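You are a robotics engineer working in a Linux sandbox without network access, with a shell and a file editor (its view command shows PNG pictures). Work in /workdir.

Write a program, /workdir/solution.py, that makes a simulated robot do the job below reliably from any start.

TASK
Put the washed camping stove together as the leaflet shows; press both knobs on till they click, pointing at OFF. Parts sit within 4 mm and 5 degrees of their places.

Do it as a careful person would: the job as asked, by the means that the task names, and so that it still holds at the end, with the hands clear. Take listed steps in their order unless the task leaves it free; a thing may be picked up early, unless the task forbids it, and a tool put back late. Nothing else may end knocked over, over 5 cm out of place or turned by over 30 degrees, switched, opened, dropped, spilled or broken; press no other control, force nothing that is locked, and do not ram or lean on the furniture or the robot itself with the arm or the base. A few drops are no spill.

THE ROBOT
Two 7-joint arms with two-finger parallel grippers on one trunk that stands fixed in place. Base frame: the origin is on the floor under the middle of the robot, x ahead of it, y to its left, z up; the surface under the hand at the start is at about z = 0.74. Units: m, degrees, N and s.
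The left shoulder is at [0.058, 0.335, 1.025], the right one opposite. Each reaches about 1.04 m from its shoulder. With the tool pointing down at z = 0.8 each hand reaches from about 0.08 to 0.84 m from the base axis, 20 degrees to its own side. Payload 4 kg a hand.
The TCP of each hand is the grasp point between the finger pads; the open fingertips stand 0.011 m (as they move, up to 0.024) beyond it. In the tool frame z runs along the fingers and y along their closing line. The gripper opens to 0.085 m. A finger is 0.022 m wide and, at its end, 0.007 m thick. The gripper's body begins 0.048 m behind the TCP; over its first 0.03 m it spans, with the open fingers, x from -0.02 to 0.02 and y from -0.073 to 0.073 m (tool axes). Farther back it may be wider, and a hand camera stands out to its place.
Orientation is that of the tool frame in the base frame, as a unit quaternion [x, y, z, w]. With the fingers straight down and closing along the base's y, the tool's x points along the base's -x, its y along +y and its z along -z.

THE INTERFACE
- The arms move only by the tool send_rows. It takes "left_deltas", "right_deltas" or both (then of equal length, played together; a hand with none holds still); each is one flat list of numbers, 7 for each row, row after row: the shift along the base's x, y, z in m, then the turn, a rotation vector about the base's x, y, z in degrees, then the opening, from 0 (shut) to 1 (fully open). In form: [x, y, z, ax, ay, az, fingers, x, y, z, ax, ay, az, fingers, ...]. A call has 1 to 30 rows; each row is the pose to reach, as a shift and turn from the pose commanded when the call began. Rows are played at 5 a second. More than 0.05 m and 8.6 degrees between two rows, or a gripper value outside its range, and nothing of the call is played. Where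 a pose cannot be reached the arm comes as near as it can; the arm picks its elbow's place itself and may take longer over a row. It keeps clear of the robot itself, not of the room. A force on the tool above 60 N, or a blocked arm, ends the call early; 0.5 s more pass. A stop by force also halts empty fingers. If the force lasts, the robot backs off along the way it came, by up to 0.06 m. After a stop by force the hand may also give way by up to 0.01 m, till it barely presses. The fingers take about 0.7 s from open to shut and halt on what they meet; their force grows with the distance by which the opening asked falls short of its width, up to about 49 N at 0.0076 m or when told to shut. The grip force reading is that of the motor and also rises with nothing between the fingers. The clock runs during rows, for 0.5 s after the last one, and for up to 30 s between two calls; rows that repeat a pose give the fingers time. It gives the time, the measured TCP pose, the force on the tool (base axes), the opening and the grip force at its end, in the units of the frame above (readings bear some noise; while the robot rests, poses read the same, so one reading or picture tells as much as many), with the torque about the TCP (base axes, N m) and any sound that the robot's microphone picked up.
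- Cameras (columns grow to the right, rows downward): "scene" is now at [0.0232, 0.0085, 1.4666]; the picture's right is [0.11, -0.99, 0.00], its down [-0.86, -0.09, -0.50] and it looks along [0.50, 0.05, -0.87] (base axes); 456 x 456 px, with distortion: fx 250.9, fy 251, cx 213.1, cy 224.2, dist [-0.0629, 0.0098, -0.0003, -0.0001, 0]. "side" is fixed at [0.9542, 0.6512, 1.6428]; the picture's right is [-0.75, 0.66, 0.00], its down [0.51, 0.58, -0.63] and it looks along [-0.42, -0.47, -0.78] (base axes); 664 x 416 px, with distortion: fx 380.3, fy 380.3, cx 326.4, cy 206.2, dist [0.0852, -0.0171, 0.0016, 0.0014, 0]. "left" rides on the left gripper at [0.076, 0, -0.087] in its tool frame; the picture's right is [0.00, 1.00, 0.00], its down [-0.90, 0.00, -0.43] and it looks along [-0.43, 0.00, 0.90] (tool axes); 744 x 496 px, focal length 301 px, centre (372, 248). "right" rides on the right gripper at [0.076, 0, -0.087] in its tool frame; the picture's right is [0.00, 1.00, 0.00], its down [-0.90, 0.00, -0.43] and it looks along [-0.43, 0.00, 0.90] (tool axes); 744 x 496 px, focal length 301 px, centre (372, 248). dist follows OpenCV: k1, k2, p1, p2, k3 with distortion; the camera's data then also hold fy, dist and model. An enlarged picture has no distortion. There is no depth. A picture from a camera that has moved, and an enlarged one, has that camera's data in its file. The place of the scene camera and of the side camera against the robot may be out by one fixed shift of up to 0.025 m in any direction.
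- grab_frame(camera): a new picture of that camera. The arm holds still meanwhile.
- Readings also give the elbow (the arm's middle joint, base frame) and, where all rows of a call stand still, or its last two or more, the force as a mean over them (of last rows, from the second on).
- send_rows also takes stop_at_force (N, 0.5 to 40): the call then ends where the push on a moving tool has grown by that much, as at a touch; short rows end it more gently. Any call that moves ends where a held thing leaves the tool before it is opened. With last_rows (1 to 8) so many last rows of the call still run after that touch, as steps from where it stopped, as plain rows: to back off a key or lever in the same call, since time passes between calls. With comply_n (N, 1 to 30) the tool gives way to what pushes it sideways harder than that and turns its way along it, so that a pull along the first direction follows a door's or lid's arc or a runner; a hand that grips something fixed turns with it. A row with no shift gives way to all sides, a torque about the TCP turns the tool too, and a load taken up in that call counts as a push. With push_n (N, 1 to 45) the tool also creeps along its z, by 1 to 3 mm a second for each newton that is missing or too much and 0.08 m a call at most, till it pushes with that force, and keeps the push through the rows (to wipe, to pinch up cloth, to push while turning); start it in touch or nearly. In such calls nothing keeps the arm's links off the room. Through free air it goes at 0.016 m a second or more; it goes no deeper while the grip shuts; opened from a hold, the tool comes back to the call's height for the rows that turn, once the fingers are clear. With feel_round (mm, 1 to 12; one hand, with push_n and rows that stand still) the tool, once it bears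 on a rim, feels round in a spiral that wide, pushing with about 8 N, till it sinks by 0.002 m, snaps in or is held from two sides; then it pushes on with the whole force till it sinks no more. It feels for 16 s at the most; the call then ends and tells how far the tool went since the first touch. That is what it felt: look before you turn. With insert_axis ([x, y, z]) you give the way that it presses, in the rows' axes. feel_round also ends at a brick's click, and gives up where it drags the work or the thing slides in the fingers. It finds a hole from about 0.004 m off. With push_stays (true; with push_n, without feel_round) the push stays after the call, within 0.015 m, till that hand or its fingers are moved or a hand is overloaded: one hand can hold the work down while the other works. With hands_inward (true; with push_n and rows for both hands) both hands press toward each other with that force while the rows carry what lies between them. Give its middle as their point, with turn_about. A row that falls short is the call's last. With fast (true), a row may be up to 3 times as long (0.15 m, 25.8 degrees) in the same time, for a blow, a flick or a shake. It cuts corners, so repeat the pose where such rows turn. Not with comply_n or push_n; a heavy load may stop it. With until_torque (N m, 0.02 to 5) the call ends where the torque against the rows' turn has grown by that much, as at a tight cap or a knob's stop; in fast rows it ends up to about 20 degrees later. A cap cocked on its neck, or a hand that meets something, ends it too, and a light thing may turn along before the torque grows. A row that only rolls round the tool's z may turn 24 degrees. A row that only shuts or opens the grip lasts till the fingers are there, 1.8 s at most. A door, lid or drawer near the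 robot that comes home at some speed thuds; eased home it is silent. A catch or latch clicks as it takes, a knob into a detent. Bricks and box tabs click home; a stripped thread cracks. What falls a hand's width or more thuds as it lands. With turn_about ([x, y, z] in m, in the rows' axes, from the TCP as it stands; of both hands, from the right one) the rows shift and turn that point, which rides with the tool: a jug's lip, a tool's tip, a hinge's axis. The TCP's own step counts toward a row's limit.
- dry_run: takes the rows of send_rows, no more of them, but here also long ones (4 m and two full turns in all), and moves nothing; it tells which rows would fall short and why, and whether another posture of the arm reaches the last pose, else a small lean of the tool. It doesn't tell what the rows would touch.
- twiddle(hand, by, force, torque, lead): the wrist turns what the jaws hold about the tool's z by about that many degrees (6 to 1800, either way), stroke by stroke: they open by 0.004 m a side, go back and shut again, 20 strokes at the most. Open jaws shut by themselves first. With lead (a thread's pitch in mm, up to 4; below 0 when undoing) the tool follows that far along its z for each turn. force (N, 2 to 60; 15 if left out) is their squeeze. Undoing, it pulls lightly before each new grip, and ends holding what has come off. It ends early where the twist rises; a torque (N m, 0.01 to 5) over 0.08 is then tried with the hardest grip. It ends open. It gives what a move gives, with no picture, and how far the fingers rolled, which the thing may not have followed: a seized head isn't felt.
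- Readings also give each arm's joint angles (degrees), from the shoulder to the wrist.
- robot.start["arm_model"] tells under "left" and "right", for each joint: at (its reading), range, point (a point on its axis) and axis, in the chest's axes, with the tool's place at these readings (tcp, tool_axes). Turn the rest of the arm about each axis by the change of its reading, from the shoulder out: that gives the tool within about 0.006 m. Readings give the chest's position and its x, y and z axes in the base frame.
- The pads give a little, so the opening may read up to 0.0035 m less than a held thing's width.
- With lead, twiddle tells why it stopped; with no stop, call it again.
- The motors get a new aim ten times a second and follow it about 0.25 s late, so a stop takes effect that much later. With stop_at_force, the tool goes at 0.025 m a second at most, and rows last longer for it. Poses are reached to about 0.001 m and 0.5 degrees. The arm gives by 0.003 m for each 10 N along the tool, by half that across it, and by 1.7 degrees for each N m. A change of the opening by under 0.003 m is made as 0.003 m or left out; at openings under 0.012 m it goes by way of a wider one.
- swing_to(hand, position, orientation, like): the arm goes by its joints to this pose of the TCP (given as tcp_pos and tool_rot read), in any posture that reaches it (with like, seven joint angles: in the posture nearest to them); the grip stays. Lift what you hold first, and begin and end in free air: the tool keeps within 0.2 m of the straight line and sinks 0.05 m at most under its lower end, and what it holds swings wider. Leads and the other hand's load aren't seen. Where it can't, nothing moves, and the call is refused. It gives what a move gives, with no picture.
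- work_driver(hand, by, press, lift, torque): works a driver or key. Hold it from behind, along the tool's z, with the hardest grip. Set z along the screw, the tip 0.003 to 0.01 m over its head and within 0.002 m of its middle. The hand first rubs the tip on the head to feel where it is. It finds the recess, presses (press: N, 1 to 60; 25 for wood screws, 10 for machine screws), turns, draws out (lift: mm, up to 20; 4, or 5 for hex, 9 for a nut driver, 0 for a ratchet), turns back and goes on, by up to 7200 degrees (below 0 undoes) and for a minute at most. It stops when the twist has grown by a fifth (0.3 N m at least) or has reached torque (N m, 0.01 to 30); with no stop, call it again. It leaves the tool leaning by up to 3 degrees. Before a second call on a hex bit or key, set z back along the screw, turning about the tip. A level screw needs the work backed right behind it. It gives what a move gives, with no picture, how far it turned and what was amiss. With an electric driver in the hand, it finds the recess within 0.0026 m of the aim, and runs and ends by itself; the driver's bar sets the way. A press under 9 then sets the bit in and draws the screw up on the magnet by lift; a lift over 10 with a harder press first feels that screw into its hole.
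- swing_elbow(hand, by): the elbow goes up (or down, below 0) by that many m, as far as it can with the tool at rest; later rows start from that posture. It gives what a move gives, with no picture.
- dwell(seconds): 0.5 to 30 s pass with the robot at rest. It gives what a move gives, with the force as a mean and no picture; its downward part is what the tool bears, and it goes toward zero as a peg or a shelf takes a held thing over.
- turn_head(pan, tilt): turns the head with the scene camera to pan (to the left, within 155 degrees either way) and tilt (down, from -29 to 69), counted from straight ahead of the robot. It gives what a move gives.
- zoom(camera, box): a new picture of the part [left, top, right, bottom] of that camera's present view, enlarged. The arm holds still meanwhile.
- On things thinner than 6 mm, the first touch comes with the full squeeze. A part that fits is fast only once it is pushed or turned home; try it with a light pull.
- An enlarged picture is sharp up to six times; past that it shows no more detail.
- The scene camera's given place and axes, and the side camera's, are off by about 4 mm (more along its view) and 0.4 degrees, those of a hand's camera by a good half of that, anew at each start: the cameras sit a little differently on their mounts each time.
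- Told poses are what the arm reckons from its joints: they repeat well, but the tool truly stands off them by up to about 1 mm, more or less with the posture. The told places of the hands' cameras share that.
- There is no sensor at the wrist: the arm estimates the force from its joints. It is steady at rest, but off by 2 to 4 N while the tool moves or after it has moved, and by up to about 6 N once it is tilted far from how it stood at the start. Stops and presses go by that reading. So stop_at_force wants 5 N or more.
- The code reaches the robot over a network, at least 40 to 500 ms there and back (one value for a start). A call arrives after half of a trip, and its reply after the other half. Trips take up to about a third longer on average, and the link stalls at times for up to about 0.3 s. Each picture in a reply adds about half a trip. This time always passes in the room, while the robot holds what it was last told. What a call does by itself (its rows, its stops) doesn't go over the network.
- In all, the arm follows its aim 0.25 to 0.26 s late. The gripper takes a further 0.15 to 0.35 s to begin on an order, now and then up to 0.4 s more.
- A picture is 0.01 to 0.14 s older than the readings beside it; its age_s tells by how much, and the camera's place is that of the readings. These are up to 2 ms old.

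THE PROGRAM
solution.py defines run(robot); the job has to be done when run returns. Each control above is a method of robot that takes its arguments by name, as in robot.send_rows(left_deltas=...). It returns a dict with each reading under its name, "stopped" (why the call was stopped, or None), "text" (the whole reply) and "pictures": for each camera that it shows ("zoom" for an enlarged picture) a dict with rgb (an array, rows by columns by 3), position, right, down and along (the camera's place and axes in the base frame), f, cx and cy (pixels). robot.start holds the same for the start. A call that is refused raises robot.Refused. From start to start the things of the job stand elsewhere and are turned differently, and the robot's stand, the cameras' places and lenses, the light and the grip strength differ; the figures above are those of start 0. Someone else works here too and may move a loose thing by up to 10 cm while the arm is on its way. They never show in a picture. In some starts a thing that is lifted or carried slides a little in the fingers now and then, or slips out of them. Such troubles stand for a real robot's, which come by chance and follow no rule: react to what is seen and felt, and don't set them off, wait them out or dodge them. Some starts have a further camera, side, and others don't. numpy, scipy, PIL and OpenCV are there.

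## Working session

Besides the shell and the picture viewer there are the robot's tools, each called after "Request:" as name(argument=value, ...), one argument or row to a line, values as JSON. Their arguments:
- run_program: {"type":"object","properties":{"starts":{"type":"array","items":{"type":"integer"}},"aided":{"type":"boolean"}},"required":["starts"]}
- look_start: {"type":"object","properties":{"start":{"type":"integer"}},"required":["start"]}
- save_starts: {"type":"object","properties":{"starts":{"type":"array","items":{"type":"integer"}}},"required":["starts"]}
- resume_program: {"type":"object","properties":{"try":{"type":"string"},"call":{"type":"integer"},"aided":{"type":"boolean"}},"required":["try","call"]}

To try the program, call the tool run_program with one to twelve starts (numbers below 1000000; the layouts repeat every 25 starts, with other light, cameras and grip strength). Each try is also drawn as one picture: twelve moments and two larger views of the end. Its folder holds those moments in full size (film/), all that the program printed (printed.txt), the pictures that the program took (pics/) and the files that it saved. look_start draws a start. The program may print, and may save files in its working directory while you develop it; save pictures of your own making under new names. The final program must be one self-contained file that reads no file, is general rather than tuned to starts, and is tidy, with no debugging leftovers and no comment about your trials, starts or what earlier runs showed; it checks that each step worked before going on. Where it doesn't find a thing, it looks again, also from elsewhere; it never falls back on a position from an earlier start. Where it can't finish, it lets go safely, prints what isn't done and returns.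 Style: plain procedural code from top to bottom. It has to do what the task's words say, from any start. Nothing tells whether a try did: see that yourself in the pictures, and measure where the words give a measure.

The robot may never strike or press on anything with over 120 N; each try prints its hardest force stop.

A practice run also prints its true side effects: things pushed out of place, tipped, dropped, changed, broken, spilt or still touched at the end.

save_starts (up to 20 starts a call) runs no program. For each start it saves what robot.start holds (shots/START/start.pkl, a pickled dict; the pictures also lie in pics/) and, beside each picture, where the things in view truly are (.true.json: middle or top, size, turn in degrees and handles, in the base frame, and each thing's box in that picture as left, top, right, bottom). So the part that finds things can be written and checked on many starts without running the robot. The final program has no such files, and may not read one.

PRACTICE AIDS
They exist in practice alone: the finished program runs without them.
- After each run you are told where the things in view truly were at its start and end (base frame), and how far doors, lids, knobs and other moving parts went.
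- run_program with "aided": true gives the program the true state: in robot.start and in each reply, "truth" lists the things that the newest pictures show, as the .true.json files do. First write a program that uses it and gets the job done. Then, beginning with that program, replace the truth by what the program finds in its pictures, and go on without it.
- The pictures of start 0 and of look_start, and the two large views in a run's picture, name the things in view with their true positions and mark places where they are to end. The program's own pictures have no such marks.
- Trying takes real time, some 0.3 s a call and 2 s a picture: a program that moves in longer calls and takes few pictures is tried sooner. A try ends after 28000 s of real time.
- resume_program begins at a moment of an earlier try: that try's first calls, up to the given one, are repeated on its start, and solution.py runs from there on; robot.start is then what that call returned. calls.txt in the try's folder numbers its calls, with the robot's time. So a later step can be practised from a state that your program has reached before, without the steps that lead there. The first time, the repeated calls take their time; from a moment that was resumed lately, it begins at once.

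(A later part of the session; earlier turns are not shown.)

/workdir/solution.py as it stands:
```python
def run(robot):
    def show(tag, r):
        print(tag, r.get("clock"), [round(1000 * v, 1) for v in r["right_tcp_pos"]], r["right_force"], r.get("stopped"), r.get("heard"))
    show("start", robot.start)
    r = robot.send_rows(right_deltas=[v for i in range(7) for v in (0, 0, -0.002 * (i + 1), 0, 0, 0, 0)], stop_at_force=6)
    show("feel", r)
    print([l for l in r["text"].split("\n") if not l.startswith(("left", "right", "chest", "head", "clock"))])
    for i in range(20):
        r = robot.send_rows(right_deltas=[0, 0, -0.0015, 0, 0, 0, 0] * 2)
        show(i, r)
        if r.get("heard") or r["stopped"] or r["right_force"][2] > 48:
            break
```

```bash
cd /workdir; cp solution_v35.py solution.py; ls; cat build.sh; diff -r src src_v35 && echo same; grep -n "def press_knob" -A70 src/g_job.py; grep -n "def feel_down" -A30 src/*.py
```

```text
__pycache__
b1.py
b2.py
b2r.py
b3.py
b4.py
ba0.py
bench.py
build.sh
cache
cal.pkl
dev
drop.sh
dropset.py
ds.py
ev.py
g1.npy
g1.py
g2.py
g3.py
g4.py
g5.py
g6.py
geo.py
h1.py
h2.py
h3.py
lay.py
lib0.py
lib1.py
m.png
m1.png
mech.py
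mech0.py
mont.py
o_bodyL.png
o_bodyS.png
o_capL.png
o_capS.png
o_drip.png
o_flameL.png
o_flameS.png
o_knob.png
o_knob2.png
o_pan.png
o_rim.png
o_shield.png
o_slot.png
o_slot2.png
o_spindle.png
pics
plantest.py
q.py
r114.sh
rep.py
rep2.py
res.sh
runs
shots
solution.py
solution_v35.py
src
src_v18
src_v25
src_v29
src_v34
src_v35
start0
sub.py
t1.py
tilts.py
truthlib.py
tune.py
v1.py
v2.py
v3.py
v4.py
v5.py
v6.py
v7.py
v8.py
vt.py
w1.py
w2.py
w3.py
w4.py
w5.py
x1.py
x2.py
x3.py
x4.py
#!/bin/sh
cd /workdir/src
if [ "$1" = clean ]; then cat [a-y]_*.py > ../solution.py; else cat [a-z]_*.py > ../solution.py; fi
python3 -m py_compile ../solution.py
same
143:def press_knob(part, hand):
144-    """Press the knob down with the shut fingertips, harder and harder, till it clicks."""
145-    top = seat_of(part)[2, 3] + KNOB.height
146-    tool = frame((*place_of(part.pose)[:2], top + tip_length(0)), bearing(hand, place_of(part.pose))) @ stance(0)
147-    world.opening[hand] = 0
148-    move(hand, aloft(hand, tool), shift(z=8) @ tool, pace=25)
149-    settle(hand, shift(z=8) @ tool, 0.5)
150-    rest = push_on(hand)
151-    clicked = False
152-    if feel_down(hand, 14, 6, 2):
153-        while not clicked and push_on(hand) - rest < 50 and tool_pose(hand)[2, 3] > tool[2, 3] - 5:
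154-            stopped = play({hand: [shift(z=-1.5) @ tool_pose(hand)] * 2})
155-            clicked = bool(world.reading.get("heard"))
156-            if stopped:
157-                break
158-    rise(hand, 8)
159-    if not clicked:
160-        raise Trouble("it does not click")
161-
162-
163-def slide_to_edge(part):
164-    """Press on a shield that lies on the table and draw it till its end stands out over the front edge."""
165-    slide, start = plan_slide(part), frame(middle_of(SHIELD, part.pose) - (0, 0, 1.5))
166-    way = slide and plan(part, start, shift(*slide.steps[-1]) @ start, kind=FINGERTIPS)
167-    lose(part, start)
168-    if way is None:
169-        raise Trouble("no hand can take it where it lies")
170-    hand, tool = way.hand, start @ way.grasp
171-    get_ready(hand)
172-    world.opening[hand] = 0
173-    cross_to(hand, aloft(hand, tool))
174-    move(hand, shift(z=12) @ tool, pace=25)
175-    feel_down(hand, 24, 8)
176-    pressing = tool_pose(hand)
177-    travel({hand: [shift(*step) @ pressing for step in slide.steps]}, 12, push_n=12)
178-    rise(hand)
179-    part.last_seen = shift(*slide.steps[-1]) @ start
180-
181-
182-def fit_part(part):
183-    """Take the part, put it on its seat and see that it sits; a knob is then pressed home."""
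184-    way = take(part, lambda: plan(part, part.pose, seat_of(part)))
185-    hand, seat = way.hand, put_on_seat(way)
186-    part.pose = seat
187-    let_go(hand, part.kind)
188-    if part.kind is SHIELD:
189-        move(hand, shift(y=-70 * part.side, z=30) @ tool_pose(hand))
190-    part.done = check_seat(part, hand, seat)
191-    if part.done and part.kind is KNOB:
192-        part.done = False
193-        press_knob(part, hand)
194-        part.done = check_seat(part, hand, seat @ shift(z=-1))
195-    if not part.done:
196-        lose(part, seat)
197-        raise Trouble("it does not sit right")
198-
199-
200-def attend_to(part):
201-    """Do the next thing that this part needs."""
202-    if part.pose is None:
203-        search(part)
204-    elif upright_on_table(part.pose):
205-        fit_part(part)
206-    elif part.kind is not SHIELD:
207-        way = take(part, lambda: plan_rescue(part))
208-        put_on_table(way, way.goal @ way.spin)
209-    elif abs(part.pose[2, 1]) > 0.75 and not on_stove(part.pose) and not plan(part, part.pose, seat_of(part)):
210-        slide_to_edge(part)
211-    else:
212-        fit_part(part)
213-
src/c_motion.py:101:def feel_down(hand, depth, force, pace=4.0):
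src/c_motion.py-102-    return feel_along(hand, np.array([0, 0, -depth]), force, pace)
src/c_motion.py-103-
src/c_motion.py-104-
src/c_motion.py-105-def set_grip(hand, opening):
src/c_motion.py-106-    world.opening[hand] = min(opening, FULL_OPENING)
src/c_motion.py-107-    play({hand: [tool_pose(hand)] * 3})
src/c_motion.py-108-
src/c_motion.py-109-
src/c_motion.py-110-def gripper_points(opening):
src/c_motion.py-111-    """Points on the outside of the hand, in the tool frame."""
src/c_motion.py-112-    half, tip = opening / 2, tip_length(opening)
src/c_motion.py-113-    layers = [(tip, 11, half + 7.5), (tip - 7, 11, half + 10), (tip - 12, 11, half + 14), (tip - 24, 11, half + 14),
src/c_motion.py-114-              (tip - 36, 15, half + 18), (tip - 46, 19, half + 36), (-45, 20, max(half + 36, 55)),
src/c_motion.py-115-              (-70, 20, 66 + half / 4), (-97, 20, 66 + half / 4), (-125, 39, 39), (-190, 46, 46), (-260, 46, 46)]
src/c_motion.py-116-    points = [(x * a, y * side, z) for z, x, y in layers for a in (-1, 0, 1) for side in (-1, 1)]
src/c_motion.py-117-    points += [(x, half * side, tip) for x in (-11, 11) for side in (-1, 1)]
src/c_motion.py-118-    points += [(x, y, z) for x, z in ((66, -95), (103, -100), (103, -128), (-57, -96), (-57, -136)) for y in (-19, 19)]
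src/c_motion.py-119-    points += [(90, y, z) for z in (-150, -195) for y in (-46, 0, 46)]
src/c_motion.py-120-    return np.array(points, float)
src/c_motion.py-121-
src/c_motion.py-122-
src/c_motion.py-123-def cruising_height():
src/c_motion.py-124-    """The height at which hands and carried parts clear everything, also if a part slides in the fingers."""
src/c_motion.py-125-    tops = [heights_of(part.kind, part.pose).max() for part in world.parts if part.pose is not None]
src/c_motion.py-126-    return max(tops + [TABLE + 89]) + 25
src/c_motion.py-127-
src/c_motion.py-128-
src/c_motion.py-129-def sag_of(hand, tool):
src/c_motion.py-130-    """How far the hand, or the part that it holds, would hang below cruising height in this pose."""
src/c_motion.py-131-    lowest = apply(tool, gripper_points(world.opening[hand]))[:, 2].min()
```

```bash
cd /workdir; cat solution.py | sed -n 1,520p
```

```text
"""Put the camping stove together in the leaflet's order.

The order is: drip rings, burner bodies, flame rings, caps, pan supports, knobs, wind shields; the large burner is the
left one.  The hand cameras find each thing by matching its edges.  A part is measured before it is taken, in the
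fingers and on its seat; one that has been moved or has slipped out is looked for, set upright and taken again.

Lengths are in millimetres and angles in degrees.  Poses are 4 x 4 matrices in the base frame; a part's own frame has
its origin in the middle of its underside.  The stove's frame lies on the deck, midway between the two jets.
"""
from types import SimpleNamespace as Record

import cv2
import numpy as np
from numpy.linalg import inv, norm
from scipy.spatial.transform import Rotation

HANDS = ("left", "right")
SIDE = {"left": 1, "right": -1}
SHOULDER = {hand: np.array([60.0, 330.0 * SIDE[hand], 1025.0]) for hand in HANDS}
UPPER_ARM, FOREARM, WRIST_TO_TCP = 421.0, 314.0, 309.5
REST_JOINTS = [-40, 10, 0, 95, 0, 75, 0]
FULL_OPENING = 85.0
CAMERA_PLACE = np.array([76.0, 0.0, -87.0])
MOST_TRIES = 32
TABLE, DECK = 740.0, 798.0
JET_Y, SPINDLE_X, SPINDLE_Y, CHANNEL_X, CHANNEL_Y = 95.0, -104.0, 32.0, -10.0, 186.3

# What is known of the robot, the stove and the parts; filled by set_up.
world = Record()


class Trouble(Exception):
    """A step did not work out; the message tells how."""


# ---------------------------------------------------------------- geometry

def sin(angle):
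    return np.sin(np.radians(angle))


def cos(angle):
    return np.cos(np.radians(angle))


def wrap(angle, period=360):
    return (angle + period / 2) % period - period / 2


def shift(x=0.0, y=0.0, z=0.0):
    pose = np.eye(4)
    pose[:3, 3] = x, y, z
    return pose


def turn(axis, angle):
    pose = np.eye(4)
    pose[:3, :3] = Rotation.from_euler(axis, angle, degrees=True).as_matrix()
    return pose


def frame(position, yaw=0.0):
    return shift(*position) @ turn("z", yaw)


def motion(step):
    """The pose made by a shift and a rotation vector; or many of them."""
    pose = np.tile(np.eye(4), (*step.shape[:-1], 1, 1))
    pose[..., :3, 3] = step[..., :3]
    pose[..., :3, :3] = Rotation.from_rotvec(step[..., 3:], degrees=True).as_matrix()
    return pose


def step_of(pose):
    return np.r_[place_of(pose), Rotation.from_matrix(pose[:3, :3]).as_rotvec(degrees=True)]


def unit(vectors):
    return vectors / norm(vectors, axis=-1, keepdims=True)


def apply(pose, points):
    """Points (n x 3) moved by one pose or by each of many."""
    return points @ np.swapaxes(pose[..., :3, :3], -1, -2) + pose[..., None, :3, 3]


def place_of(pose):
    return pose[..., :3, 3]


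def yaw_of(pose):
    return np.degrees(np.arctan2(pose[..., 1, 0], pose[..., 0, 0]))


def tilt_of(pose):
    return np.degrees(np.arccos(np.clip(pose[2, 2], -1, 1)))


def angle_between(a, b):
    return norm(step_of(inv(a) @ b)[3:])


def gap_between(a, b):
    """Level distance of two poses."""
    return norm(place_of(a)[:2] - place_of(b)[:2])


def stance(lean, roll=0.0):
    """The tool pointing down with its camera ahead, the fingers leaning forward."""
    return turn("x", roll) @ turn("y", -lean) @ turn("x", 180)


def heading_of(tool):
    """The tool's turn about the upright, its lean left aside."""
    return np.degrees(np.arctan2(tool[..., 0, 1] + tool[..., 1, 0], tool[..., 0, 0] - tool[..., 1, 1]))


def bearing(hand, position):
    offset = position - SHOULDER[hand]
    return np.degrees(np.arctan2(offset[..., 1], offset[..., 0]))


def wrist_of(tool):
    return place_of(tool) - WRIST_TO_TCP * tool[..., :3, 2]


def tip_length(opening):
    """How far the fingertips stand beyond the TCP."""
    return np.sqrt(57.5 ** 2 - (opening / 2 - 5.65) ** 2) - 33.0


# ---------------------------------------------------------------- what the things look like

UP, DOWN, OUT, IN = (0, 1), (0, -1), (1, 0), (-1, 0)
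ANY, DARK, WARM, PALE, STEEL = range(5)


def circle(radius, z, face=UP, count=48):
    """A round edge, seen where the face (outward, upward) is turned to the camera.

    Each row holds a point, the edge's direction there and two normals.  An edge shows where just one of these is
    turned to the camera; the second is zero except on a flank.
    """
    angle = (np.arange(count) + 0.5) * 360 / count
    out, up = np.c_[cos(angle), sin(angle), 0 * angle], np.array([0, 0, 1])
    return np.stack([radius * out + z * up, np.cross(up, out), face[0] * out + face[1] * up, 0 * out], axis=1)


def line(start, end, count, face=(0, 0, 1), next_face=(0, 0, 0)):
    way = np.subtract(end, start, dtype=float)
    return np.array([[start + (i + 0.5) / count * way, unit(way), face, next_face] for i in range(count)])


def drum(radius, bottom, top, count=48):
    """The outline of an upright cylinder."""
    return np.vstack([circle(radius, top, IN, count), circle(radius, bottom, OUT, count)])


def moved(pose, edges):
    edges = edges @ pose[:3, :3].T
    edges[:, 0] += place_of(pose)
    return edges


def flank(radius, bottom, top):
    """The straight sides of an upright cylinder's outline."""
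    faces = (cos(10), sin(10), 0), (cos(10), -sin(10), 0)
    edge = line((radius, 0, bottom), (radius, 0, top), int((top - bottom) / 3) + 2, *faces)
    return np.vstack([moved(turn("z", angle), edge) for angle in range(0, 360, 20)])


def make_shape(edges, paint, spots, balance=0.0):
    """The edges of a thing, and some spots on it that have the given paint.

    With balance, edges that run across most of the others count for more.
    """
    return Record(edges=np.vstack(edges), paint=paint, spots=np.vstack(spots)[:, 0], balance=balance)


def drip_shape():
    edges = [circle(56.7, 14.3, UP, 72), circle(53.55, 13.8, UP, 72), circle(27.9, 1)]
    return make_shape(edges, STEEL, [circle(36, 2, UP, 12)])


def body_shape(radius):
    edges = [circle(radius - 1.05, 20), circle(radius - 0.1, 1, OUT), circle(15.9, 20), circle(10.4, 13.5, UP, 24),
             circle(10.4, 0, IN, 24)]
    return make_shape(edges, STEEL, [circle(radius / 2 + 7.5, 20, UP, 12)])


def flame_shape(radius):
    edges = [drum(radius - 0.1, 5.6, 16), circle(12.9, 16, UP, 36)]
    return make_shape(edges, WARM, [circle(radius / 2 + 5, 16, UP, 12)])


def slots_shape(radius):
    """The slots that run outward at the rim of a flame ring's top."""
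    slot = line((radius - 3, 0, 16), (radius - 1, 0, 16), 1)
    return make_shape([moved(turn("z", angle), slot) for angle in range(0, 360, 3)], ANY, [slot])


def cap_shape(radius):
    edges = [circle(radius, 12.1, UP, 64), circle(radius, 5.6, OUT, 64)]
    return make_shape(edges, DARK, [circle(radius - 5, 12, UP, 9), circle(6, 15, UP, 3)])


def knob_shape():
    edges = [circle(14.05, 21, UP, 24), circle(17.9, -0.3, OUT), circle(15.5, 19.3, IN)]
    return make_shape(edges, DARK, [circle(10, 21, UP, 12)])


def pointer_shape():
    """The pale line on a knob; it points at OFF when it runs along the stove's x."""
    edges = [line((2, 1.42 * side, 21), (12.5, 1.42 * side, 21), 16) for side in (1, -1)]
    return make_shape(edges + [line((1, -1, 21), (1, 1, 21), 4)], PALE, [line((3, 0, 21), (13, 0, 21), 6)])


def pan_shape():
    edges = [drum(68.05, 0, 6.9, 96), circle(61, 6.9, OUT, 96), circle(61, 0, IN, 96)]
    return make_shape(edges, DARK, [circle(64.5, 3, UP, 24)])


def arms_shape():
    """The four arms of a pan support."""
    arm = np.vstack([line((27, 2.5 * side, z), (57, 2.5 * side, z), 8, (0, way * side, 0))
                     for side in (1, -1) for z, way in ((54.7, -1), (49, 1))]
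                    + [line((24.5, -1.5, z), (24.5, 1.5, z), 3, (way, 0, 0)) for z, way in ((54.7, 1), (49, -1))]
                    + [line((68, -1.2, 49.7), (68, 1.2, 49.7), 5, (-1, 0, 0))])
    spins, spots = [turn("z", angle) for angle in range(0, 360, 90)], line((26, 0, 52), (64, 0, 52), 4)
    return make_shape([moved(spin, arm) for spin in spins], DARK, [moved(spin, spots) for spin in spins])


def sheet_shape():
    """A wind shield; its ends show only from the side."""
    edges = [line((-54, 1.2 * side, 84.6), (54, 1.2 * side, 84.6), 16, (0, -side, 0.05)) for side in (1, -1)]
    for end in (1, -1):
        for side in (1, -1):
            edges += [line((75 * end, 0, 30), (75 * end, 0, 64), 6, (0, side, -0.2)),
                      line((59 * end, 0, 83), (73 * end, 0, 69), 5, (0, side, -0.2))]
    return make_shape(edges, ANY, [line((-50, 0, 60), (50, 0, 60), 4)])


def stand_shape():
    """A wind shield in its wooden stand."""
    edges = [sheet_shape().edges]
    for side in (1, -1):
        edges += [line((-84, 18.2 * side, 24.5), (84, 18.2 * side, 24.5), 20, (0, side, 0.3)),
                  line((-84, 18.2 * side, -4), (84, 18.2 * side, -4), 20, (0, side, -0.1)),
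                  line((84.2 * side, -18, 24.5), (84.2 * side, 18, 24.5), 12, (-side, 0, 0)),
                  line((84.2 * side, -18, -4), (84.2 * side, 18, -4), 12, (side, 0, 0))]
    return make_shape(edges, WARM, [line((-80, y, 20), (80, y, 20), 6) for y in (-11, 11)])


def plate_shape():
    """The whole outline of a wind shield."""
    corners = np.array([(-75, 0, 0), (75, 0, 0), (75, 0, 67.5), (57.5, 0, 85), (-57.5, 0, 85), (-75, 0, 67.5)])
    edges = [line(start, end, int(norm(end - start) / 7) + 5, (0, side, 0))
             for start, end in zip(corners, np.roll(corners, 1, axis=0)) for side in (1, -1)]
    return make_shape(edges, STEEL, [line((-60, 0, z), (60, 0, z), 4) for z in (15, 70)], 0.9)


def solid_shape(paint, bottom, top, *circles):
    """A small round part as it shows from any side: its two outer rims (radius, z), and the circles on its faces."""
    rims = [(*bottom, DOWN), (*bottom, OUT), (*top, OUT), (*top, UP)]
    edges = [circle(radius, z, face, int(1.6 * radius) + 6) for radius, z, face in rims + list(circles)]
    edges.append(flank(top[0], bottom[1] + 2 * (bottom[0] - top[0]), top[1]))
    return make_shape(edges, paint, [circle(0.75 * top[0], (bottom[1] + top[1]) / 2, UP, 12)], 0.9)


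def jet_shape():
    edges = [circle(25.5, 5, UP, 64), circle(8.05, 18.2, UP, 32), circle(9.9, 16.3, IN, 32)]
    return make_shape(edges, WARM, [circle(17, 5, UP, 12)])


def spindle_shape():
    edges = [drum(8.95, 0, 2, 36), circle(2, 14, UP, 16), circle(3, 13, IN, 16)]
    return make_shape(edges, WARM, [circle(6.5, 2, UP, 8)])


def channel_shape():
    """The slotted rail that takes a wind shield."""
    sides = [line((-76, y * side, z), (76, y * side, z), 24, face) for side in (1, -1)
             for y, z, face in ((5.7, 22.2, (0, -side, 0)), (2.4, 22.2, (0, 0, 1)), (5.7, -0.4, (0, side, 0)))]
    ends = [line((x * side, -y, z), (x * side, y, z), 8, face) for side in (1, -1)
            for x, y, z, face in ((80.3, 5, 22.2, (-side, 0, 0)), (76.4, 1.5, 22.2, (0, 0, 1)),
                                  (80.3, 5, -0.4, (side, 0, 0)))]
    spots = [line((-76, 4.6 * side, 22), (76, 4.6 * side, 22), 8) for side in (1, -1)]
    spots += [line((79 * side, -4, 22), (79 * side, 4, 22), 4) for side in (1, -1)]
    return make_shape(sides + ends, DARK, spots)


def stove_shape():
    burner = np.vstack([drum(26.9, 0.3, 3.6), circle(71.3, 4.6, UP, 64)])
    edges, spots = [], []
    for side in (1, -1):
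        channel = shift(CHANNEL_X, CHANNEL_Y * side)
        edges += [moved(shift(0, JET_Y * side), burner), moved(channel, channel_shape().edges[::2]),
                  moved(shift(SPINDLE_X, SPINDLE_Y * side), drum(8.8, -0.5, 1.9, 24))]
        spots.append(moved(channel, line((-76, 0, 15), (76, 0, 15), 12)))
    return make_shape(edges, DARK, spots)


def finger_shape(opening):
    """The two pads as the hand's camera sees them, in the tool frame."""
    ends = [((-11, 0, -28), (-11, 0, -7)), ((-6, 0, 0), (6, 0, 0)), ((9.56, 1, -1.44), (9.56, 6, -1.44)),
            ((11, 6.5, -34), (11, 6.5, -6)), ((11, 1.43, -34), (11, 1.43, -6)), ((11, 2, -37.5), (11, 6, -37.5)),
            ((0, 0, -25), (0, 0, -4))]
    ends = np.add(ends, (0, opening / 2, tip_length(opening)))
    pads = [[line(*pair * (1, side, 1), 10, (1, 0, 0)) for pair in ends] for side in (1, -1)]
    return make_shape(pads[0][:-1] + pads[1][:-1], DARK, [pad[-1] for pad in pads])


def make_kind(name, count, outline, radius, height, width, holds, seat, entry, solid=None, marks=None, gap=6,
              symmetry=10, grip_step=10):
    """A kind of part.

    outline, marks: the shapes that show its place and its turn; solid: the one that shows it when it has tumbled;
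    width: what the fingers span when they hold it; holds: where the fingertips take it (x, y, z, roll); seat: its
    height above the deck when it is on; entry: how far it sinks from first meeting the stove; gap: the room left
    beside each finger; symmetry, grip_step: the steps in which it may be turned on its seat and in the hand.
    """
    shape = Record(**{**vars(outline), "edges": np.vstack([outline.edges, marks.edges])}) if marks else outline
    return Record(name=name, count=count, outline=outline, marks=marks, shape=shape, solid=solid or shape,
                  radius=radius, height=height, width=width, holds=holds, seat=seat, entry=entry, gap=gap,
                  symmetry=symmetry, grip_step=grip_step)


SIZES = (("large", 28), ("small", 20))
DRIP = make_kind("drip ring", 2, drip_shape(), radius=57, height=14, width=4,
                 holds=[(0, 52.8, 7, -9), (0, -52.8, 7, 9)], seat=0, entry=14, gap=5)
BODIES = [make_kind(size + " burner body", 1, body_shape(r), radius=r, height=20, width=2 * r,
                    holds=[(0, 0, 6, 0)], seat=5, entry=13,
                    solid=solid_shape(STEEL, (r - 0.1, 0), (r - 0.5, 19.7), (15.9, 20, UP), (10.4, 13.5, UP),
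                                      (10.4, 0, DOWN)))
          for size, r in SIZES]
FLAMES = [make_kind(size + " flame ring", 1, flame_shape(r + 1), radius=r + 1, height=16, width=2 * r + 2,
                    holds=[(0, 0, 6.5, 0)], seat=19, entry=6,
                    solid=solid_shape(WARM, (r + 0.9, 5.6), (r + 0.9, 16), (12.9, 16, UP), (15.4, 0, DOWN),
                                      (12.9, 0, DOWN)))
          for size, r in SIZES]
CAPS = [make_kind(size + " burner cap", 1, cap_shape(r + 2), radius=r + 2, height=15, width=2 * r + 4,
                  holds=[(0, 0, 6, 0)], seat=29, entry=6,
                  solid=solid_shape(DARK, (r + 2, 5.6), (r + 2, 12.1), (12.4, 0, DOWN)))
        for size, r in SIZES]
PAN = make_kind("pan support", 2, pan_shape(), radius=68.5, height=56, width=4.5,
                holds=[(-50, 0, 38, 0)], seat=0, entry=15, marks=arms_shape(), gap=8, symmetry=90, grip_step=90)
KNOB = make_kind("knob", 2, knob_shape(), radius=18, height=21, width=31.5,
                 holds=[(0, 0, 6, 0)], seat=3, entry=11, marks=pointer_shape(), symmetry=360,
                 solid=solid_shape(DARK, (17.9, 0), (15.4, 20.3), (3.3, 0, DOWN)))
SHIELD = make_kind("wind shield", 2, stand_shape(), radius=75, height=85, width=3,
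                   holds=[(0, 0, 63, 0)], seat=0, entry=24, solid=plate_shape(), gap=8, symmetry=180, grip_step=180)
KINDS = [DRIP, *BODIES, *FLAMES, *CAPS, PAN, KNOB, SHIELD]
STOVE, JET, SPINDLE, CHANNEL, SHEET = stove_shape(), jet_shape(), spindle_shape(), channel_shape(), sheet_shape()
TABLE_EDGE = make_shape([line((0, -550, 0), (0, 550, 0), 110)], ANY, [line((0, -500, 0), (0, 500, 0), 10)])
SHIELD_CORNER = (-56, 0, 58, 0)

# Pressing on a lying shield is planned like carrying a part of no size.
FINGERTIPS = make_kind("fingertips", 0, plate_shape(), radius=0, height=0, width=0,
                       holds=[(0, 0, 3, 0)], seat=0, entry=0, gap=0, symmetry=360)


def middle_of(kind, pose):
    return place_of(pose @ shift(z=kind.height / 2))


def heights_of(kind, pose):
    """The heights of the points of a part, for one pose or for each of many."""
    return pose[..., 2, :3] @ kind.solid.edges[::3, 0].T + pose[..., 2, 3:]


def turned_over(kind):
    return shift(z=kind.height) @ turn("x", 180)


def laid_flat(pose):
    """The pose of a shield that lies on the table, nearest to the given one."""
    middle = frame((*middle_of(SHIELD, pose)[:2], TABLE + 1.5), yaw_of(pose))
    return middle @ turn("x", np.copysign(90, pose[2, 1])) @ shift(z=-SHIELD.height / 2)


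def can_roll(kind):
    return kind.radius < 50


def upright_on_table(pose):
    return pose[2, 3] < TABLE + 12 and tilt_of(pose) < 10


# ---------------------------------------------------------------- moving

def tool_pose(hand):
    pose = shift(*np.multiply(world.reading[hand + "_tcp_pos"], 1000))
    pose[:3, :3] = Rotation.from_quat(world.reading[hand + "_tool_rot"]).as_matrix()
    return pose


def grip_width(hand):
    return world.reading[hand + "_grip_width"] * 1000


def push_on(hand):
    return world.reading[hand + "_force"][2]


def play(paths, **options):
    """Send the rows that lead each hand through its list of poses."""
    for hand, poses in paths.items():
        start, numbers = tool_pose(hand), []
        for pose in poses:
            rotation = Rotation.from_matrix(pose[:3, :3] @ start[:3, :3].T).as_rotvec(degrees=True)
            numbers += [*(place_of(pose) - place_of(start)) / 1000, *rotation, world.opening[hand] / FULL_OPENING]
        options[hand + "_deltas"] = [float(number) for number in numbers]
    try:
        world.reading = world.robot.send_rows(**options)
    except world.robot.Refused as refusal:
        raise Trouble(f"a move was refused: {refusal}") from refusal
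    return world.reading["stopped"]


def way_to(hand, goals, pace):
    """Poses from here through the goals, one for each row.

    The hand turns the way that its last joint allows.  Where it leans far, it turns about the wrist.
    """
    start, poses = tool_pose(hand), []
    sense = world.wrist_sense[hand]
    likely = bearing(hand, place_of(start)) + sense * world.reading[hand + "_joint angles"][6]
    first = likely + wrap(heading_of(start) - likely)
    for goal in goals:
        ahead = bearing(hand, wrist_of(goal))
        last = ahead + wrap(heading_of(goal) - ahead)
        own = (turn("z", -first) @ start)[:3, :3]
        change = Rotation.from_matrix((turn("z", -last) @ goal)[:3, :3] @ own.T).as_rotvec(degrees=True)
        arm = WRIST_TO_TCP if max(start[2, 2], goal[2, 2]) > -0.6 else 0
        pivot, angle = place_of(start @ shift(z=-arm)), np.hypot(norm(change), last - first)
        step = place_of(goal @ shift(z=-arm)) - pivot
        count = max((norm(step) + arm * np.radians(angle)) / pace, angle / 6.5)
        count = int(np.ceil(1.2 * count - 0.2)) if count > 1 else 1
        for t in np.arange(1, count + 1) / count:
            t -= 0.2 * np.sin(2 * np.pi * t) / (2 * np.pi)
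            pose = frame(pivot + t * step, first + t * (last - first))
            pose[:3, :3] = pose[:3, :3] @ Rotation.from_rotvec(t * change, degrees=True).as_matrix() @ own
            poses.append(pose @ shift(z=arm))
        start, first = goal, last
    return poses + poses[-1:]


def check_arrival(hand, goal, within):
    """Where the arm has fallen short, note the place of its wrist, so that later plans keep away from there."""
    if norm(place_of(tool_pose(hand)) - place_of(goal)) > within:
        world.awkward[hand].append(wrist_of(goal))
        raise Trouble(f"the {hand} arm fell short of its goal")


def travel(goals, pace=38.0, **options):
    """Take the hands through their goals."""
    ways = {hand: way_to(hand, goals[hand], pace) for hand in goals}
    for first in range(0, max(len(way) for way in ways.values()), 24):
        parts = {hand: way[first:first + 24] or way[-1:] for hand, way in ways.items()}
        length = max(len(part) for part in parts.values())
        stopped = play({hand: part + part[-1:] * (length - len(part)) for hand, part in parts.items()}, **options)
        if stopped:
            raise Trouble(stopped)
        for hand, part in parts.items():
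            check_arrival(hand, part[-1], 25)


def move(hand, *goals, pace=38.0):
    travel({hand: goals}, pace)


def settle(hand, goal, within):
    """Go the last bit to the goal."""
    for _ in range(3):
        if gap_between(tool_pose(hand), goal) < within:
            return
        move(hand, goal)
    check_arrival(hand, goal, 4)


def feel_along(hand, step, force, pace=4.0):
    """Shift by the step, or till something is met; tells whether it was."""
    start = tool_pose(hand)
    count = int(np.clip(np.ceil(norm(step) / pace), 1, 30))
    poses = [shift(*step * (row + 1) / count) @ start for row in range(count)]
    return bool(play({hand: poses}, stop_at_force=force))


def feel_down(hand, depth, force, pace=4.0):
    return feel_along(hand, np.array([0, 0, -depth]), force, pace)


def set_grip(hand, opening):
    world.opening[hand] = min(opening, FULL_OPENING)
    play({hand: [tool_pose(hand)] * 3})


def gripper_points(opening):
    """Points on the outside of the hand, in the tool frame."""
    half, tip = opening / 2, tip_length(opening)
    layers = [(tip, 11, half + 7.5), (tip - 7, 11, half + 10), (tip - 12, 11, half + 14), (tip - 24, 11, half + 14),
              (tip - 36, 15, half + 18), (tip - 46, 19, half + 36), (-45, 20, max(half + 36, 55)),
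              (-70, 20, 66 + half / 4), (-97, 20, 66 + half / 4), (-125, 39, 39), (-190, 46, 46), (-260, 46, 46)]
    points = [(x * a, y * side, z) for z, x, y in layers for a in (-1, 0, 1) for side in (-1, 1)]
    points += [(x, half * side, tip) for x in (-11, 11) for side in (-1, 1)]
    points += [(x, y, z) for x, z in ((66, -95), (103, -100), (103, -128), (-57, -96), (-57, -136)) for y in (-19, 19)]
    points += [(90, y, z) for z in (-150, -195) for y in (-46, 0, 46)]
    return np.array(points, float)


def cruising_height():
    """The height at which hands and carried parts clear everything, also if a part slides in the fingers."""
    tops = [heights_of(part.kind, part.pose).max() for part in world.parts if part.pose is not None]
    return max(tops + [TABLE + 89]) + 25


def sag_of(hand, tool):
    """How far the hand, or the part that it holds, would hang below cruising height in this pose."""
    lowest = apply(tool, gripper_points(world.opening[hand]))[:, 2].min()
    if world.carried and world.carried.hand == hand:
```

```bash
cd /workdir; cat src/g_job.py; cat src/c_motion.py | sed -n 1,110p
```

```text
# ---------------------------------------------------------------- the steps of the job

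def stack_on(side):
    """The burner's parts that are on so far, from the body upward."""
    return [part for part in world.parts if part.done and part.side == side and part.kind in BODIES + FLAMES + CAPS]


def holds(hand, kind):
    return max(kind.width - 3.5, 1) < grip_width(hand) < kind.width + 5


def look_closely(hand, part):
    """Measure anew where the part stands before the fingers; one that has tumbled shows better from above."""
    kind, pose = part.kind, part.pose
    if upright_on_table(pose) and tilt_of(pose) < 0.01:
        fit = pin_down(kind, take_picture(hand, middle_of(kind, pose), kind.radius + 25), pose, 12, 1.2)
        if fit.quality < 0.68:
            lose(part, pose)
            raise Trouble("it is not where it was")
        part.pose = part.home = fit.pose


def take(part, choose_way):
    """Pick the part up, choosing the way anew if it turns out to lie differently; returns that way."""
    for _ in range(3):
        way = choose_way()
        if way is None:
            lose(part, part.pose)
            raise Trouble("no hand can take it where it lies")
        kind, hand, expected = part.kind, way.hand, part.pose
        tool = expected @ way.grasp
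        back = shift(z=kind.height - way.hold[2] + 15) if tilt_of(expected) < 10 else shift(*-45 * tool[:3, 2])
        get_ready(hand)
        world.opening[hand] = kind.width + 2 * kind.gap
        cross_to(hand, shift(z=max(sag_of(hand, back @ tool), 0)) @ back @ tool)
        move(hand, back @ tool, pace=25)
        look_closely(hand, part)
        if gap_between(part.pose, expected) < 6 and angle_between(part.pose, expected) < 12:
            break
    else:
        raise Trouble("it does not stay in place")
    tool = part.pose @ way.grasp
    settle(hand, back @ tool, 0.8)
    feel_along(hand, place_of(tool) - place_of(tool_pose(hand)), 10, 5)
    if norm(place_of(tool) - place_of(tool_pose(hand))) < (3 if upright_on_table(part.pose) else 5):
        set_grip(hand, 0)
        if holds(hand, kind):
            way.held = inv(tool_pose(hand)) @ part.pose
            way.held[1, 3] = inv(way.grasp)[1, 3]
            world.carried = way
            return way
        set_grip(hand, kind.width + 2 * kind.gap)
    move(hand, back @ tool, pace=25)
    lose(part, part.pose)
    raise Trouble("the fingers missed it")


def look_in_hand(way):
    """Measure how the part sits in the fingers now."""
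    kind, tool = way.part.kind, tool_pose(way.hand)
    if not holds(way.hand, kind):
        raise Trouble("it is not in the fingers")
    if kind is not SHIELD:
        picture = take_picture(way.hand, middle_of(kind, tool @ way.held), kind.radius + 18)
        tilt = 1.2 if can_roll(kind) else 2.5
        fit = pin_loosely(kind, picture, tool @ way.held, (2, 2, 3, tilt, tilt), in_hand=True)
        if fit.quality < 0.55:
            raise Trouble("it can't be made out in the fingers")
        way.held = inv(tool) @ fit.pose


def look_at_seat(part, hand):
    """The part's seat, measured on what it is to sit on."""
    kind, seat, stack = part.kind, seat_of(part), stack_on(part.side)
    if kind is KNOB or kind is SHIELD or not stack:
        shape, height = SPINDLE if kind is KNOB else CHANNEL if kind is SHIELD else JET, 0
    else:
        shape, height = stack[-1].kind.shape, stack[-1].kind.seat
    base = seat @ shift(z=height - kind.seat)
    picture = take_picture(hand, place_of(base @ shift(z=10)), np.abs(shape.edges[:, 0, :2]).max() + 18)
    spread = (2, 2, 0.4, 0, 0, 0.3 if kind is SHIELD else 0)
    fit = locate(shape, picture, poses_round(base, 5.6, 0.7), 0.8, spread, base)
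    if fit.quality < 0.6:
        raise Trouble("its seat is not to be seen")
    # The cap has the play of all that is under it, the body only its own.
    middle = (place_of(fit.pose) + place_of(stack[0].pose)) / 2 if kind is PAN else place_of(fit.pose)
    return frame((*middle[:2], seat[2, 3]), yaw_of(fit.pose))


def put_on_seat(way):
    """Carry the part to its seat and lower it till it is down on it; returns the seat as it was seen."""
    part, kind, hand = way.part, way.part.kind, way.hand
    aside = (-40 - 2 * min(way.lean, 45), 25 * part.side) if kind is SHIELD else (-60, 0)
    aside = np.subtract(aside, (way.hold[0], 0.85 * way.hold[1]))
    for nudge in ((0, 0), (0, 0), (1, 0), (-1, 0), (0, 1), (0, -1)):
        rise(hand)
        tool = aloft(hand, seat_of(part) @ way.spin @ inv(way.held))
        cross_to(hand, shift(*turn("z", heading_of(tool))[:2, :2] @ aside) @ tool, pace=30)
        look_in_hand(way)
        seat = look_at_seat(part, hand)
        tool = seat @ shift(*np.multiply(nudge, (3 if kind is SHIELD else 1, 1))) @ way.spin @ inv(way.held)
        ready = shift(z=kind.entry + 7) @ tool
        move(hand, aloft(hand, tool), ready, pace=25)
        settle(hand, ready, 0.35)
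        feel_down(hand, kind.entry + 14, 8)
        if tool_pose(hand)[2, 3] - tool[2, 3] < (10 if kind is SHIELD else 2.2):
            return seat
    raise Trouble("it does not go down on its seat")


def put_on_table(way, pose):
    """Set the held part down gently in this pose, away from its seat."""
    hand, kind, tool = way.hand, way.part.kind, pose @ inv(way.held)
    rise(hand)
    cross_to(hand, aloft(hand, tool), pace=30)
    move(hand, shift(z=kind.entry + 10) @ tool, pace=25)
    # The force reading of a leaning tool may stop it in free air.
    for _ in range(3):
        if tool_pose(hand)[2, 3] > tool[2, 3] + 3:
            feel_down(hand, tool_pose(hand)[2, 3] - tool[2, 3] + 8, 8)
    let_go(hand, kind)
    lose(way.part, pose)


def let_go(hand, kind):
    set_grip(hand, max(13, kind.width + 8))
    world.carried = None
    rise(hand, 12)


def check_seat(part, hand, seat):
    """Look whether the part sits as it should, and note where it is."""
    kind = part.kind
    picture = take_picture(hand, middle_of(kind, seat), kind.radius + 25)
    fit = pin_loosely(kind, picture, seat, (3, 1, 2, 3, 1) if kind is SHIELD else (2, 2, 1.5, 1.5, 1.5))
    off = step_of(inv(seat) @ fit.pose)
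    seated = (fit.quality > 0.55 and norm(off[:3]) < (5 if kind is SHIELD else 3.5) and abs(off[5]) < 3.5
              and tilt_of(fit.pose) < (7 if kind is SHIELD else 3.5))
    part.pose = fit.pose if seated else seat
    return seated


def press_knob(part, hand):
    """Press the knob down with the shut fingertips, harder and harder, till it clicks."""
    top = seat_of(part)[2, 3] + KNOB.height
    tool = frame((*place_of(part.pose)[:2], top + tip_length(0)), bearing(hand, place_of(part.pose))) @ stance(0)
    world.opening[hand] = 0
    move(hand, aloft(hand, tool), shift(z=8) @ tool, pace=25)
    settle(hand, shift(z=8) @ tool, 0.5)
    rest = push_on(hand)
    clicked = False
    if feel_down(hand, 14, 6, 2):
        while not clicked and push_on(hand) - rest < 50 and tool_pose(hand)[2, 3] > tool[2, 3] - 5:
            stopped = play({hand: [shift(z=-1.5) @ tool_pose(hand)] * 2})
            clicked = bool(world.reading.get("heard"))
            if stopped:
                break
    rise(hand, 8)
    if not clicked:
        raise Trouble("it does not click")


def slide_to_edge(part):
    """Press on a shield that lies on the table and draw it till its end stands out over the front edge."""
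    slide, start = plan_slide(part), frame(middle_of(SHIELD, part.pose) - (0, 0, 1.5))
    way = slide and plan(part, start, shift(*slide.steps[-1]) @ start, kind=FINGERTIPS)
    lose(part, start)
    if way is None:
        raise Trouble("no hand can take it where it lies")
    hand, tool = way.hand, start @ way.grasp
    get_ready(hand)
    world.opening[hand] = 0
    cross_to(hand, aloft(hand, tool))
    move(hand, shift(z=12) @ tool, pace=25)
    feel_down(hand, 24, 8)
    pressing = tool_pose(hand)
    travel({hand: [shift(*step) @ pressing for step in slide.steps]}, 12, push_n=12)
    rise(hand)
    part.last_seen = shift(*slide.steps[-1]) @ start


def fit_part(part):
    """Take the part, put it on its seat and see that it sits; a knob is then pressed home."""
    way = take(part, lambda: plan(part, part.pose, seat_of(part)))
    hand, seat = way.hand, put_on_seat(way)
    part.pose = seat
    let_go(hand, part.kind)
    if part.kind is SHIELD:
        move(hand, shift(y=-70 * part.side, z=30) @ tool_pose(hand))
    part.done = check_seat(part, hand, seat)
    if part.done and part.kind is KNOB:
        part.done = False
        press_knob(part, hand)
        part.done = check_seat(part, hand, seat @ shift(z=-1))
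    if not part.done:
        lose(part, seat)
        raise Trouble("it does not sit right")


def attend_to(part):
    """Do the next thing that this part needs."""
    if part.pose is None:
        search(part)
    elif upright_on_table(part.pose):
        fit_part(part)
    elif part.kind is not SHIELD:
        way = take(part, lambda: plan_rescue(part))
        put_on_table(way, way.goal @ way.spin)
    elif abs(part.pose[2, 1]) > 0.75 and not on_stove(part.pose) and not plan(part, part.pose, seat_of(part)):
        slide_to_edge(part)
    else:
        fit_part(part)


def free_hand():
    """Put what a hand still holds back on the table, or note where it has fallen."""
    way = world.carried
    try:
        if holds(way.hand, way.part.kind):
            put_on_table(way, way.goal @ way.spin if not on_stove(way.goal) else way.part.home)
    except Trouble as trouble:
        print(f"The {name_of(way.part)}: {trouble}")
    if world.carried:
        if holds(way.hand, way.part.kind):
            feel_down(way.hand, tool_pose(way.hand)[2, 3] - TABLE, 8, 10)
            set_grip(way.hand, way.part.kind.width + 12)
        world.carried = None
        lose(way.part, tool_pose(way.hand) @ way.held)
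        world.robot.dwell(seconds=1)


def inspect(side):
    """Look from above whether the uppermost parts on this side are still in place."""
    done = [part for part in world.parts if part.done and part.side == side]
    burner = [part for part in done if part.kind not in (KNOB, SHIELD)]
    doubtful = [part for part in done if part.kind in (PAN, KNOB, SHIELD)]
    doubtful += [part for part in burner if part.kind is not PAN][-1:]
    for aside in (0, -70 * side):
        picture = look_down_on(place_of(world.stove @ shift(-30, 90 * side)), 270, aside)
        if aside:
            find_stove([picture])
        doubtful = [part for part in doubtful if not check_seat(part, picture.hand, part.pose)]
        if not doubtful:
            break
    for part in doubtful:
        print(f"The {name_of(part)} is out of place.")
        lose(part, part.pose)
        if part.kind not in (KNOB, SHIELD):
            # What lies over it has to come off again.
            burner[-1].done = False
    return not doubtful


def name_of(part):
    return f"{part.kind.name} ({'left' if part.side > 0 else 'right'})"


def work_through():
    """Fit the parts in their order till all are on and have been seen to stay so.

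    Parts that have gone astray come first, and after any trouble near the stove what is on it is looked over.
    """
    unsure = set()
    while True:
        waiting = [part for part in world.parts if not part.done]
        astray = [part for part in waiting if part.pose is not None and not upright_on_table(part.pose)]
        astray += [part for part in waiting if part.pose is None and part.last_seen is not None and not astray]
        if unsure and not astray:
            side = unsure.pop()
            try:
                if not inspect(side):
                    unsure.add(side)
            except Trouble as trouble:
                print(f"The stove could not be looked over: {trouble}")
            continue
        if not waiting:
            return
        part = astray[-1] if astray else waiting[0]
        part.tries += 1
        if part.tries > MOST_TRIES:
            raise Trouble(f"Giving up on the {name_of(part)}.")
        try:
            attend_to(part)
            if all(part.done for part in world.parts):
                unsure = {1, -1}
        except (Trouble, world.robot.Refused) as trouble:
            print(f"The {name_of(part)}: {trouble}")
            if any(on_stove(tool_pose(hand), 60) for hand in HANDS):
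                unsure.add(part.side)
            if world.carried:
                free_hand()


def run(robot):
    """Do the job, take the hands clear and tell what is left undone."""
    set_up(robot)
    try:
        survey()
        work_through()
    except (Trouble, robot.Refused) as trouble:
        print(trouble)
    for hand in HANDS:
        try:
            park(hand)
        except Trouble as trouble:
            print(f"The {hand} hand could not be parked: {trouble}")
    left = [name_of(part) for part in world.parts if not part.done]
    print("Not done: " + ", ".join(left) if left else "The stove is put together.")
# ---------------------------------------------------------------- moving

def tool_pose(hand):
    pose = shift(*np.multiply(world.reading[hand + "_tcp_pos"], 1000))
    pose[:3, :3] = Rotation.from_quat(world.reading[hand + "_tool_rot"]).as_matrix()
    return pose


def grip_width(hand):
    return world.reading[hand + "_grip_width"] * 1000


def push_on(hand):
    return world.reading[hand + "_force"][2]


def play(paths, **options):
    """Send the rows that lead each hand through its list of poses."""
    for hand, poses in paths.items():
        start, numbers = tool_pose(hand), []
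        for pose in poses:
            rotation = Rotation.from_matrix(pose[:3, :3] @ start[:3, :3].T).as_rotvec(degrees=True)
            numbers += [*(place_of(pose) - place_of(start)) / 1000, *rotation, world.opening[hand] / FULL_OPENING]
        options[hand + "_deltas"] = [float(number) for number in numbers]
    try:
        world.reading = world.robot.send_rows(**options)
    except world.robot.Refused as refusal:
        raise Trouble(f"a move was refused: {refusal}") from refusal
    return world.reading["stopped"]


def way_to(hand, goals, pace):
    """Poses from here through the goals, one for each row.

    The hand turns the way that its last joint allows.  Where it leans far, it turns about the wrist.
    """
    start, poses = tool_pose(hand), []
    sense = world.wrist_sense[hand]
    likely = bearing(hand, place_of(start)) + sense * world.reading[hand + "_joint angles"][6]
    first = likely + wrap(heading_of(start) - likely)
    for goal in goals:
        ahead = bearing(hand, wrist_of(goal))
        last = ahead + wrap(heading_of(goal) - ahead)
        own = (turn("z", -first) @ start)[:3, :3]
        change = Rotation.from_matrix((turn("z", -last) @ goal)[:3, :3] @ own.T).as_rotvec(degrees=True)
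        arm = WRIST_TO_TCP if max(start[2, 2], goal[2, 2]) > -0.6 else 0
        pivot, angle = place_of(start @ shift(z=-arm)), np.hypot(norm(change), last - first)
        step = place_of(goal @ shift(z=-arm)) - pivot
        count = max((norm(step) + arm * np.radians(angle)) / pace, angle / 6.5)
        count = int(np.ceil(1.2 * count - 0.2)) if count > 1 else 1
        for t in np.arange(1, count + 1) / count:
            t -= 0.2 * np.sin(2 * np.pi * t) / (2 * np.pi)
            pose = frame(pivot + t * step, first + t * (last - first))
            pose[:3, :3] = pose[:3, :3] @ Rotation.from_rotvec(t * change, degrees=True).as_matrix() @ own
            poses.append(pose @ shift(z=arm))
        start, first = goal, last
    return poses + poses[-1:]


def check_arrival(hand, goal, within):
    """Where the arm has fallen short, note the place of its wrist, so that later plans keep away from there."""
    if norm(place_of(tool_pose(hand)) - place_of(goal)) > within:
        world.awkward[hand].append(wrist_of(goal))
        raise Trouble(f"the {hand} arm fell short of its goal")


def travel(goals, pace=38.0, **options):
    """Take the hands through their goals."""
    ways = {hand: way_to(hand, goals[hand], pace) for hand in goals}
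    for first in range(0, max(len(way) for way in ways.values()), 24):
        parts = {hand: way[first:first + 24] or way[-1:] for hand, way in ways.items()}
        length = max(len(part) for part in parts.values())
        stopped = play({hand: part + part[-1:] * (length - len(part)) for hand, part in parts.items()}, **options)
        if stopped:
            raise Trouble(stopped)
        for hand, part in parts.items():
            check_arrival(hand, part[-1], 25)


def move(hand, *goals, pace=38.0):
    travel({hand: goals}, pace)


def settle(hand, goal, within):
    """Go the last bit to the goal."""
    for _ in range(3):
        if gap_between(tool_pose(hand), goal) < within:
            return
        move(hand, goal)
    check_arrival(hand, goal, 4)


def feel_along(hand, step, force, pace=4.0):
    """Shift by the step, or till something is met; tells whether it was."""
    start = tool_pose(hand)
    count = int(np.clip(np.ceil(norm(step) / pace), 1, 30))
    poses = [shift(*step * (row + 1) / count) @ start for row in range(count)]
    return bool(play({hand: poses}, stop_at_force=force))


def feel_down(hand, depth, force, pace=4.0):
    return feel_along(hand, np.array([0, 0, -depth]), force, pace)


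def set_grip(hand, opening):
    world.opening[hand] = min(opening, FULL_OPENING)
    play({hand: [tool_pose(hand)] * 3})


def gripper_points(opening):
```

```bash
cd /workdir; ls runs | tail -5; grep -rhoi "heard[^}]\{0,120\}" runs/03[4-9]* 2>/dev/null | sed 's/[0-9.]\+/N/g' | sort | uniq -c | sort -rn | head -20; ls runs/036* | head
```

```text
036_start434
036_start435
037_start425
038_start425
039_start425
     37 heard"))
     24 heard: snap ('snap') at N in press_knob]
     12 heard' in l: print('   [%s (%r) at %s in %s]'%(l,rNget('heard'),rNget('clock'),_sysN_getframe(N)Nf_codeNco_name))
      3 heard: thud ('thud') at N in travel]
      1 heard") or r["stopped"] or r["right_force"][N] > N:
runs/036_start424:
calls.txt
film
film.png
pics
printed.txt
solution.py

runs/036_start425:
calls.txt
```

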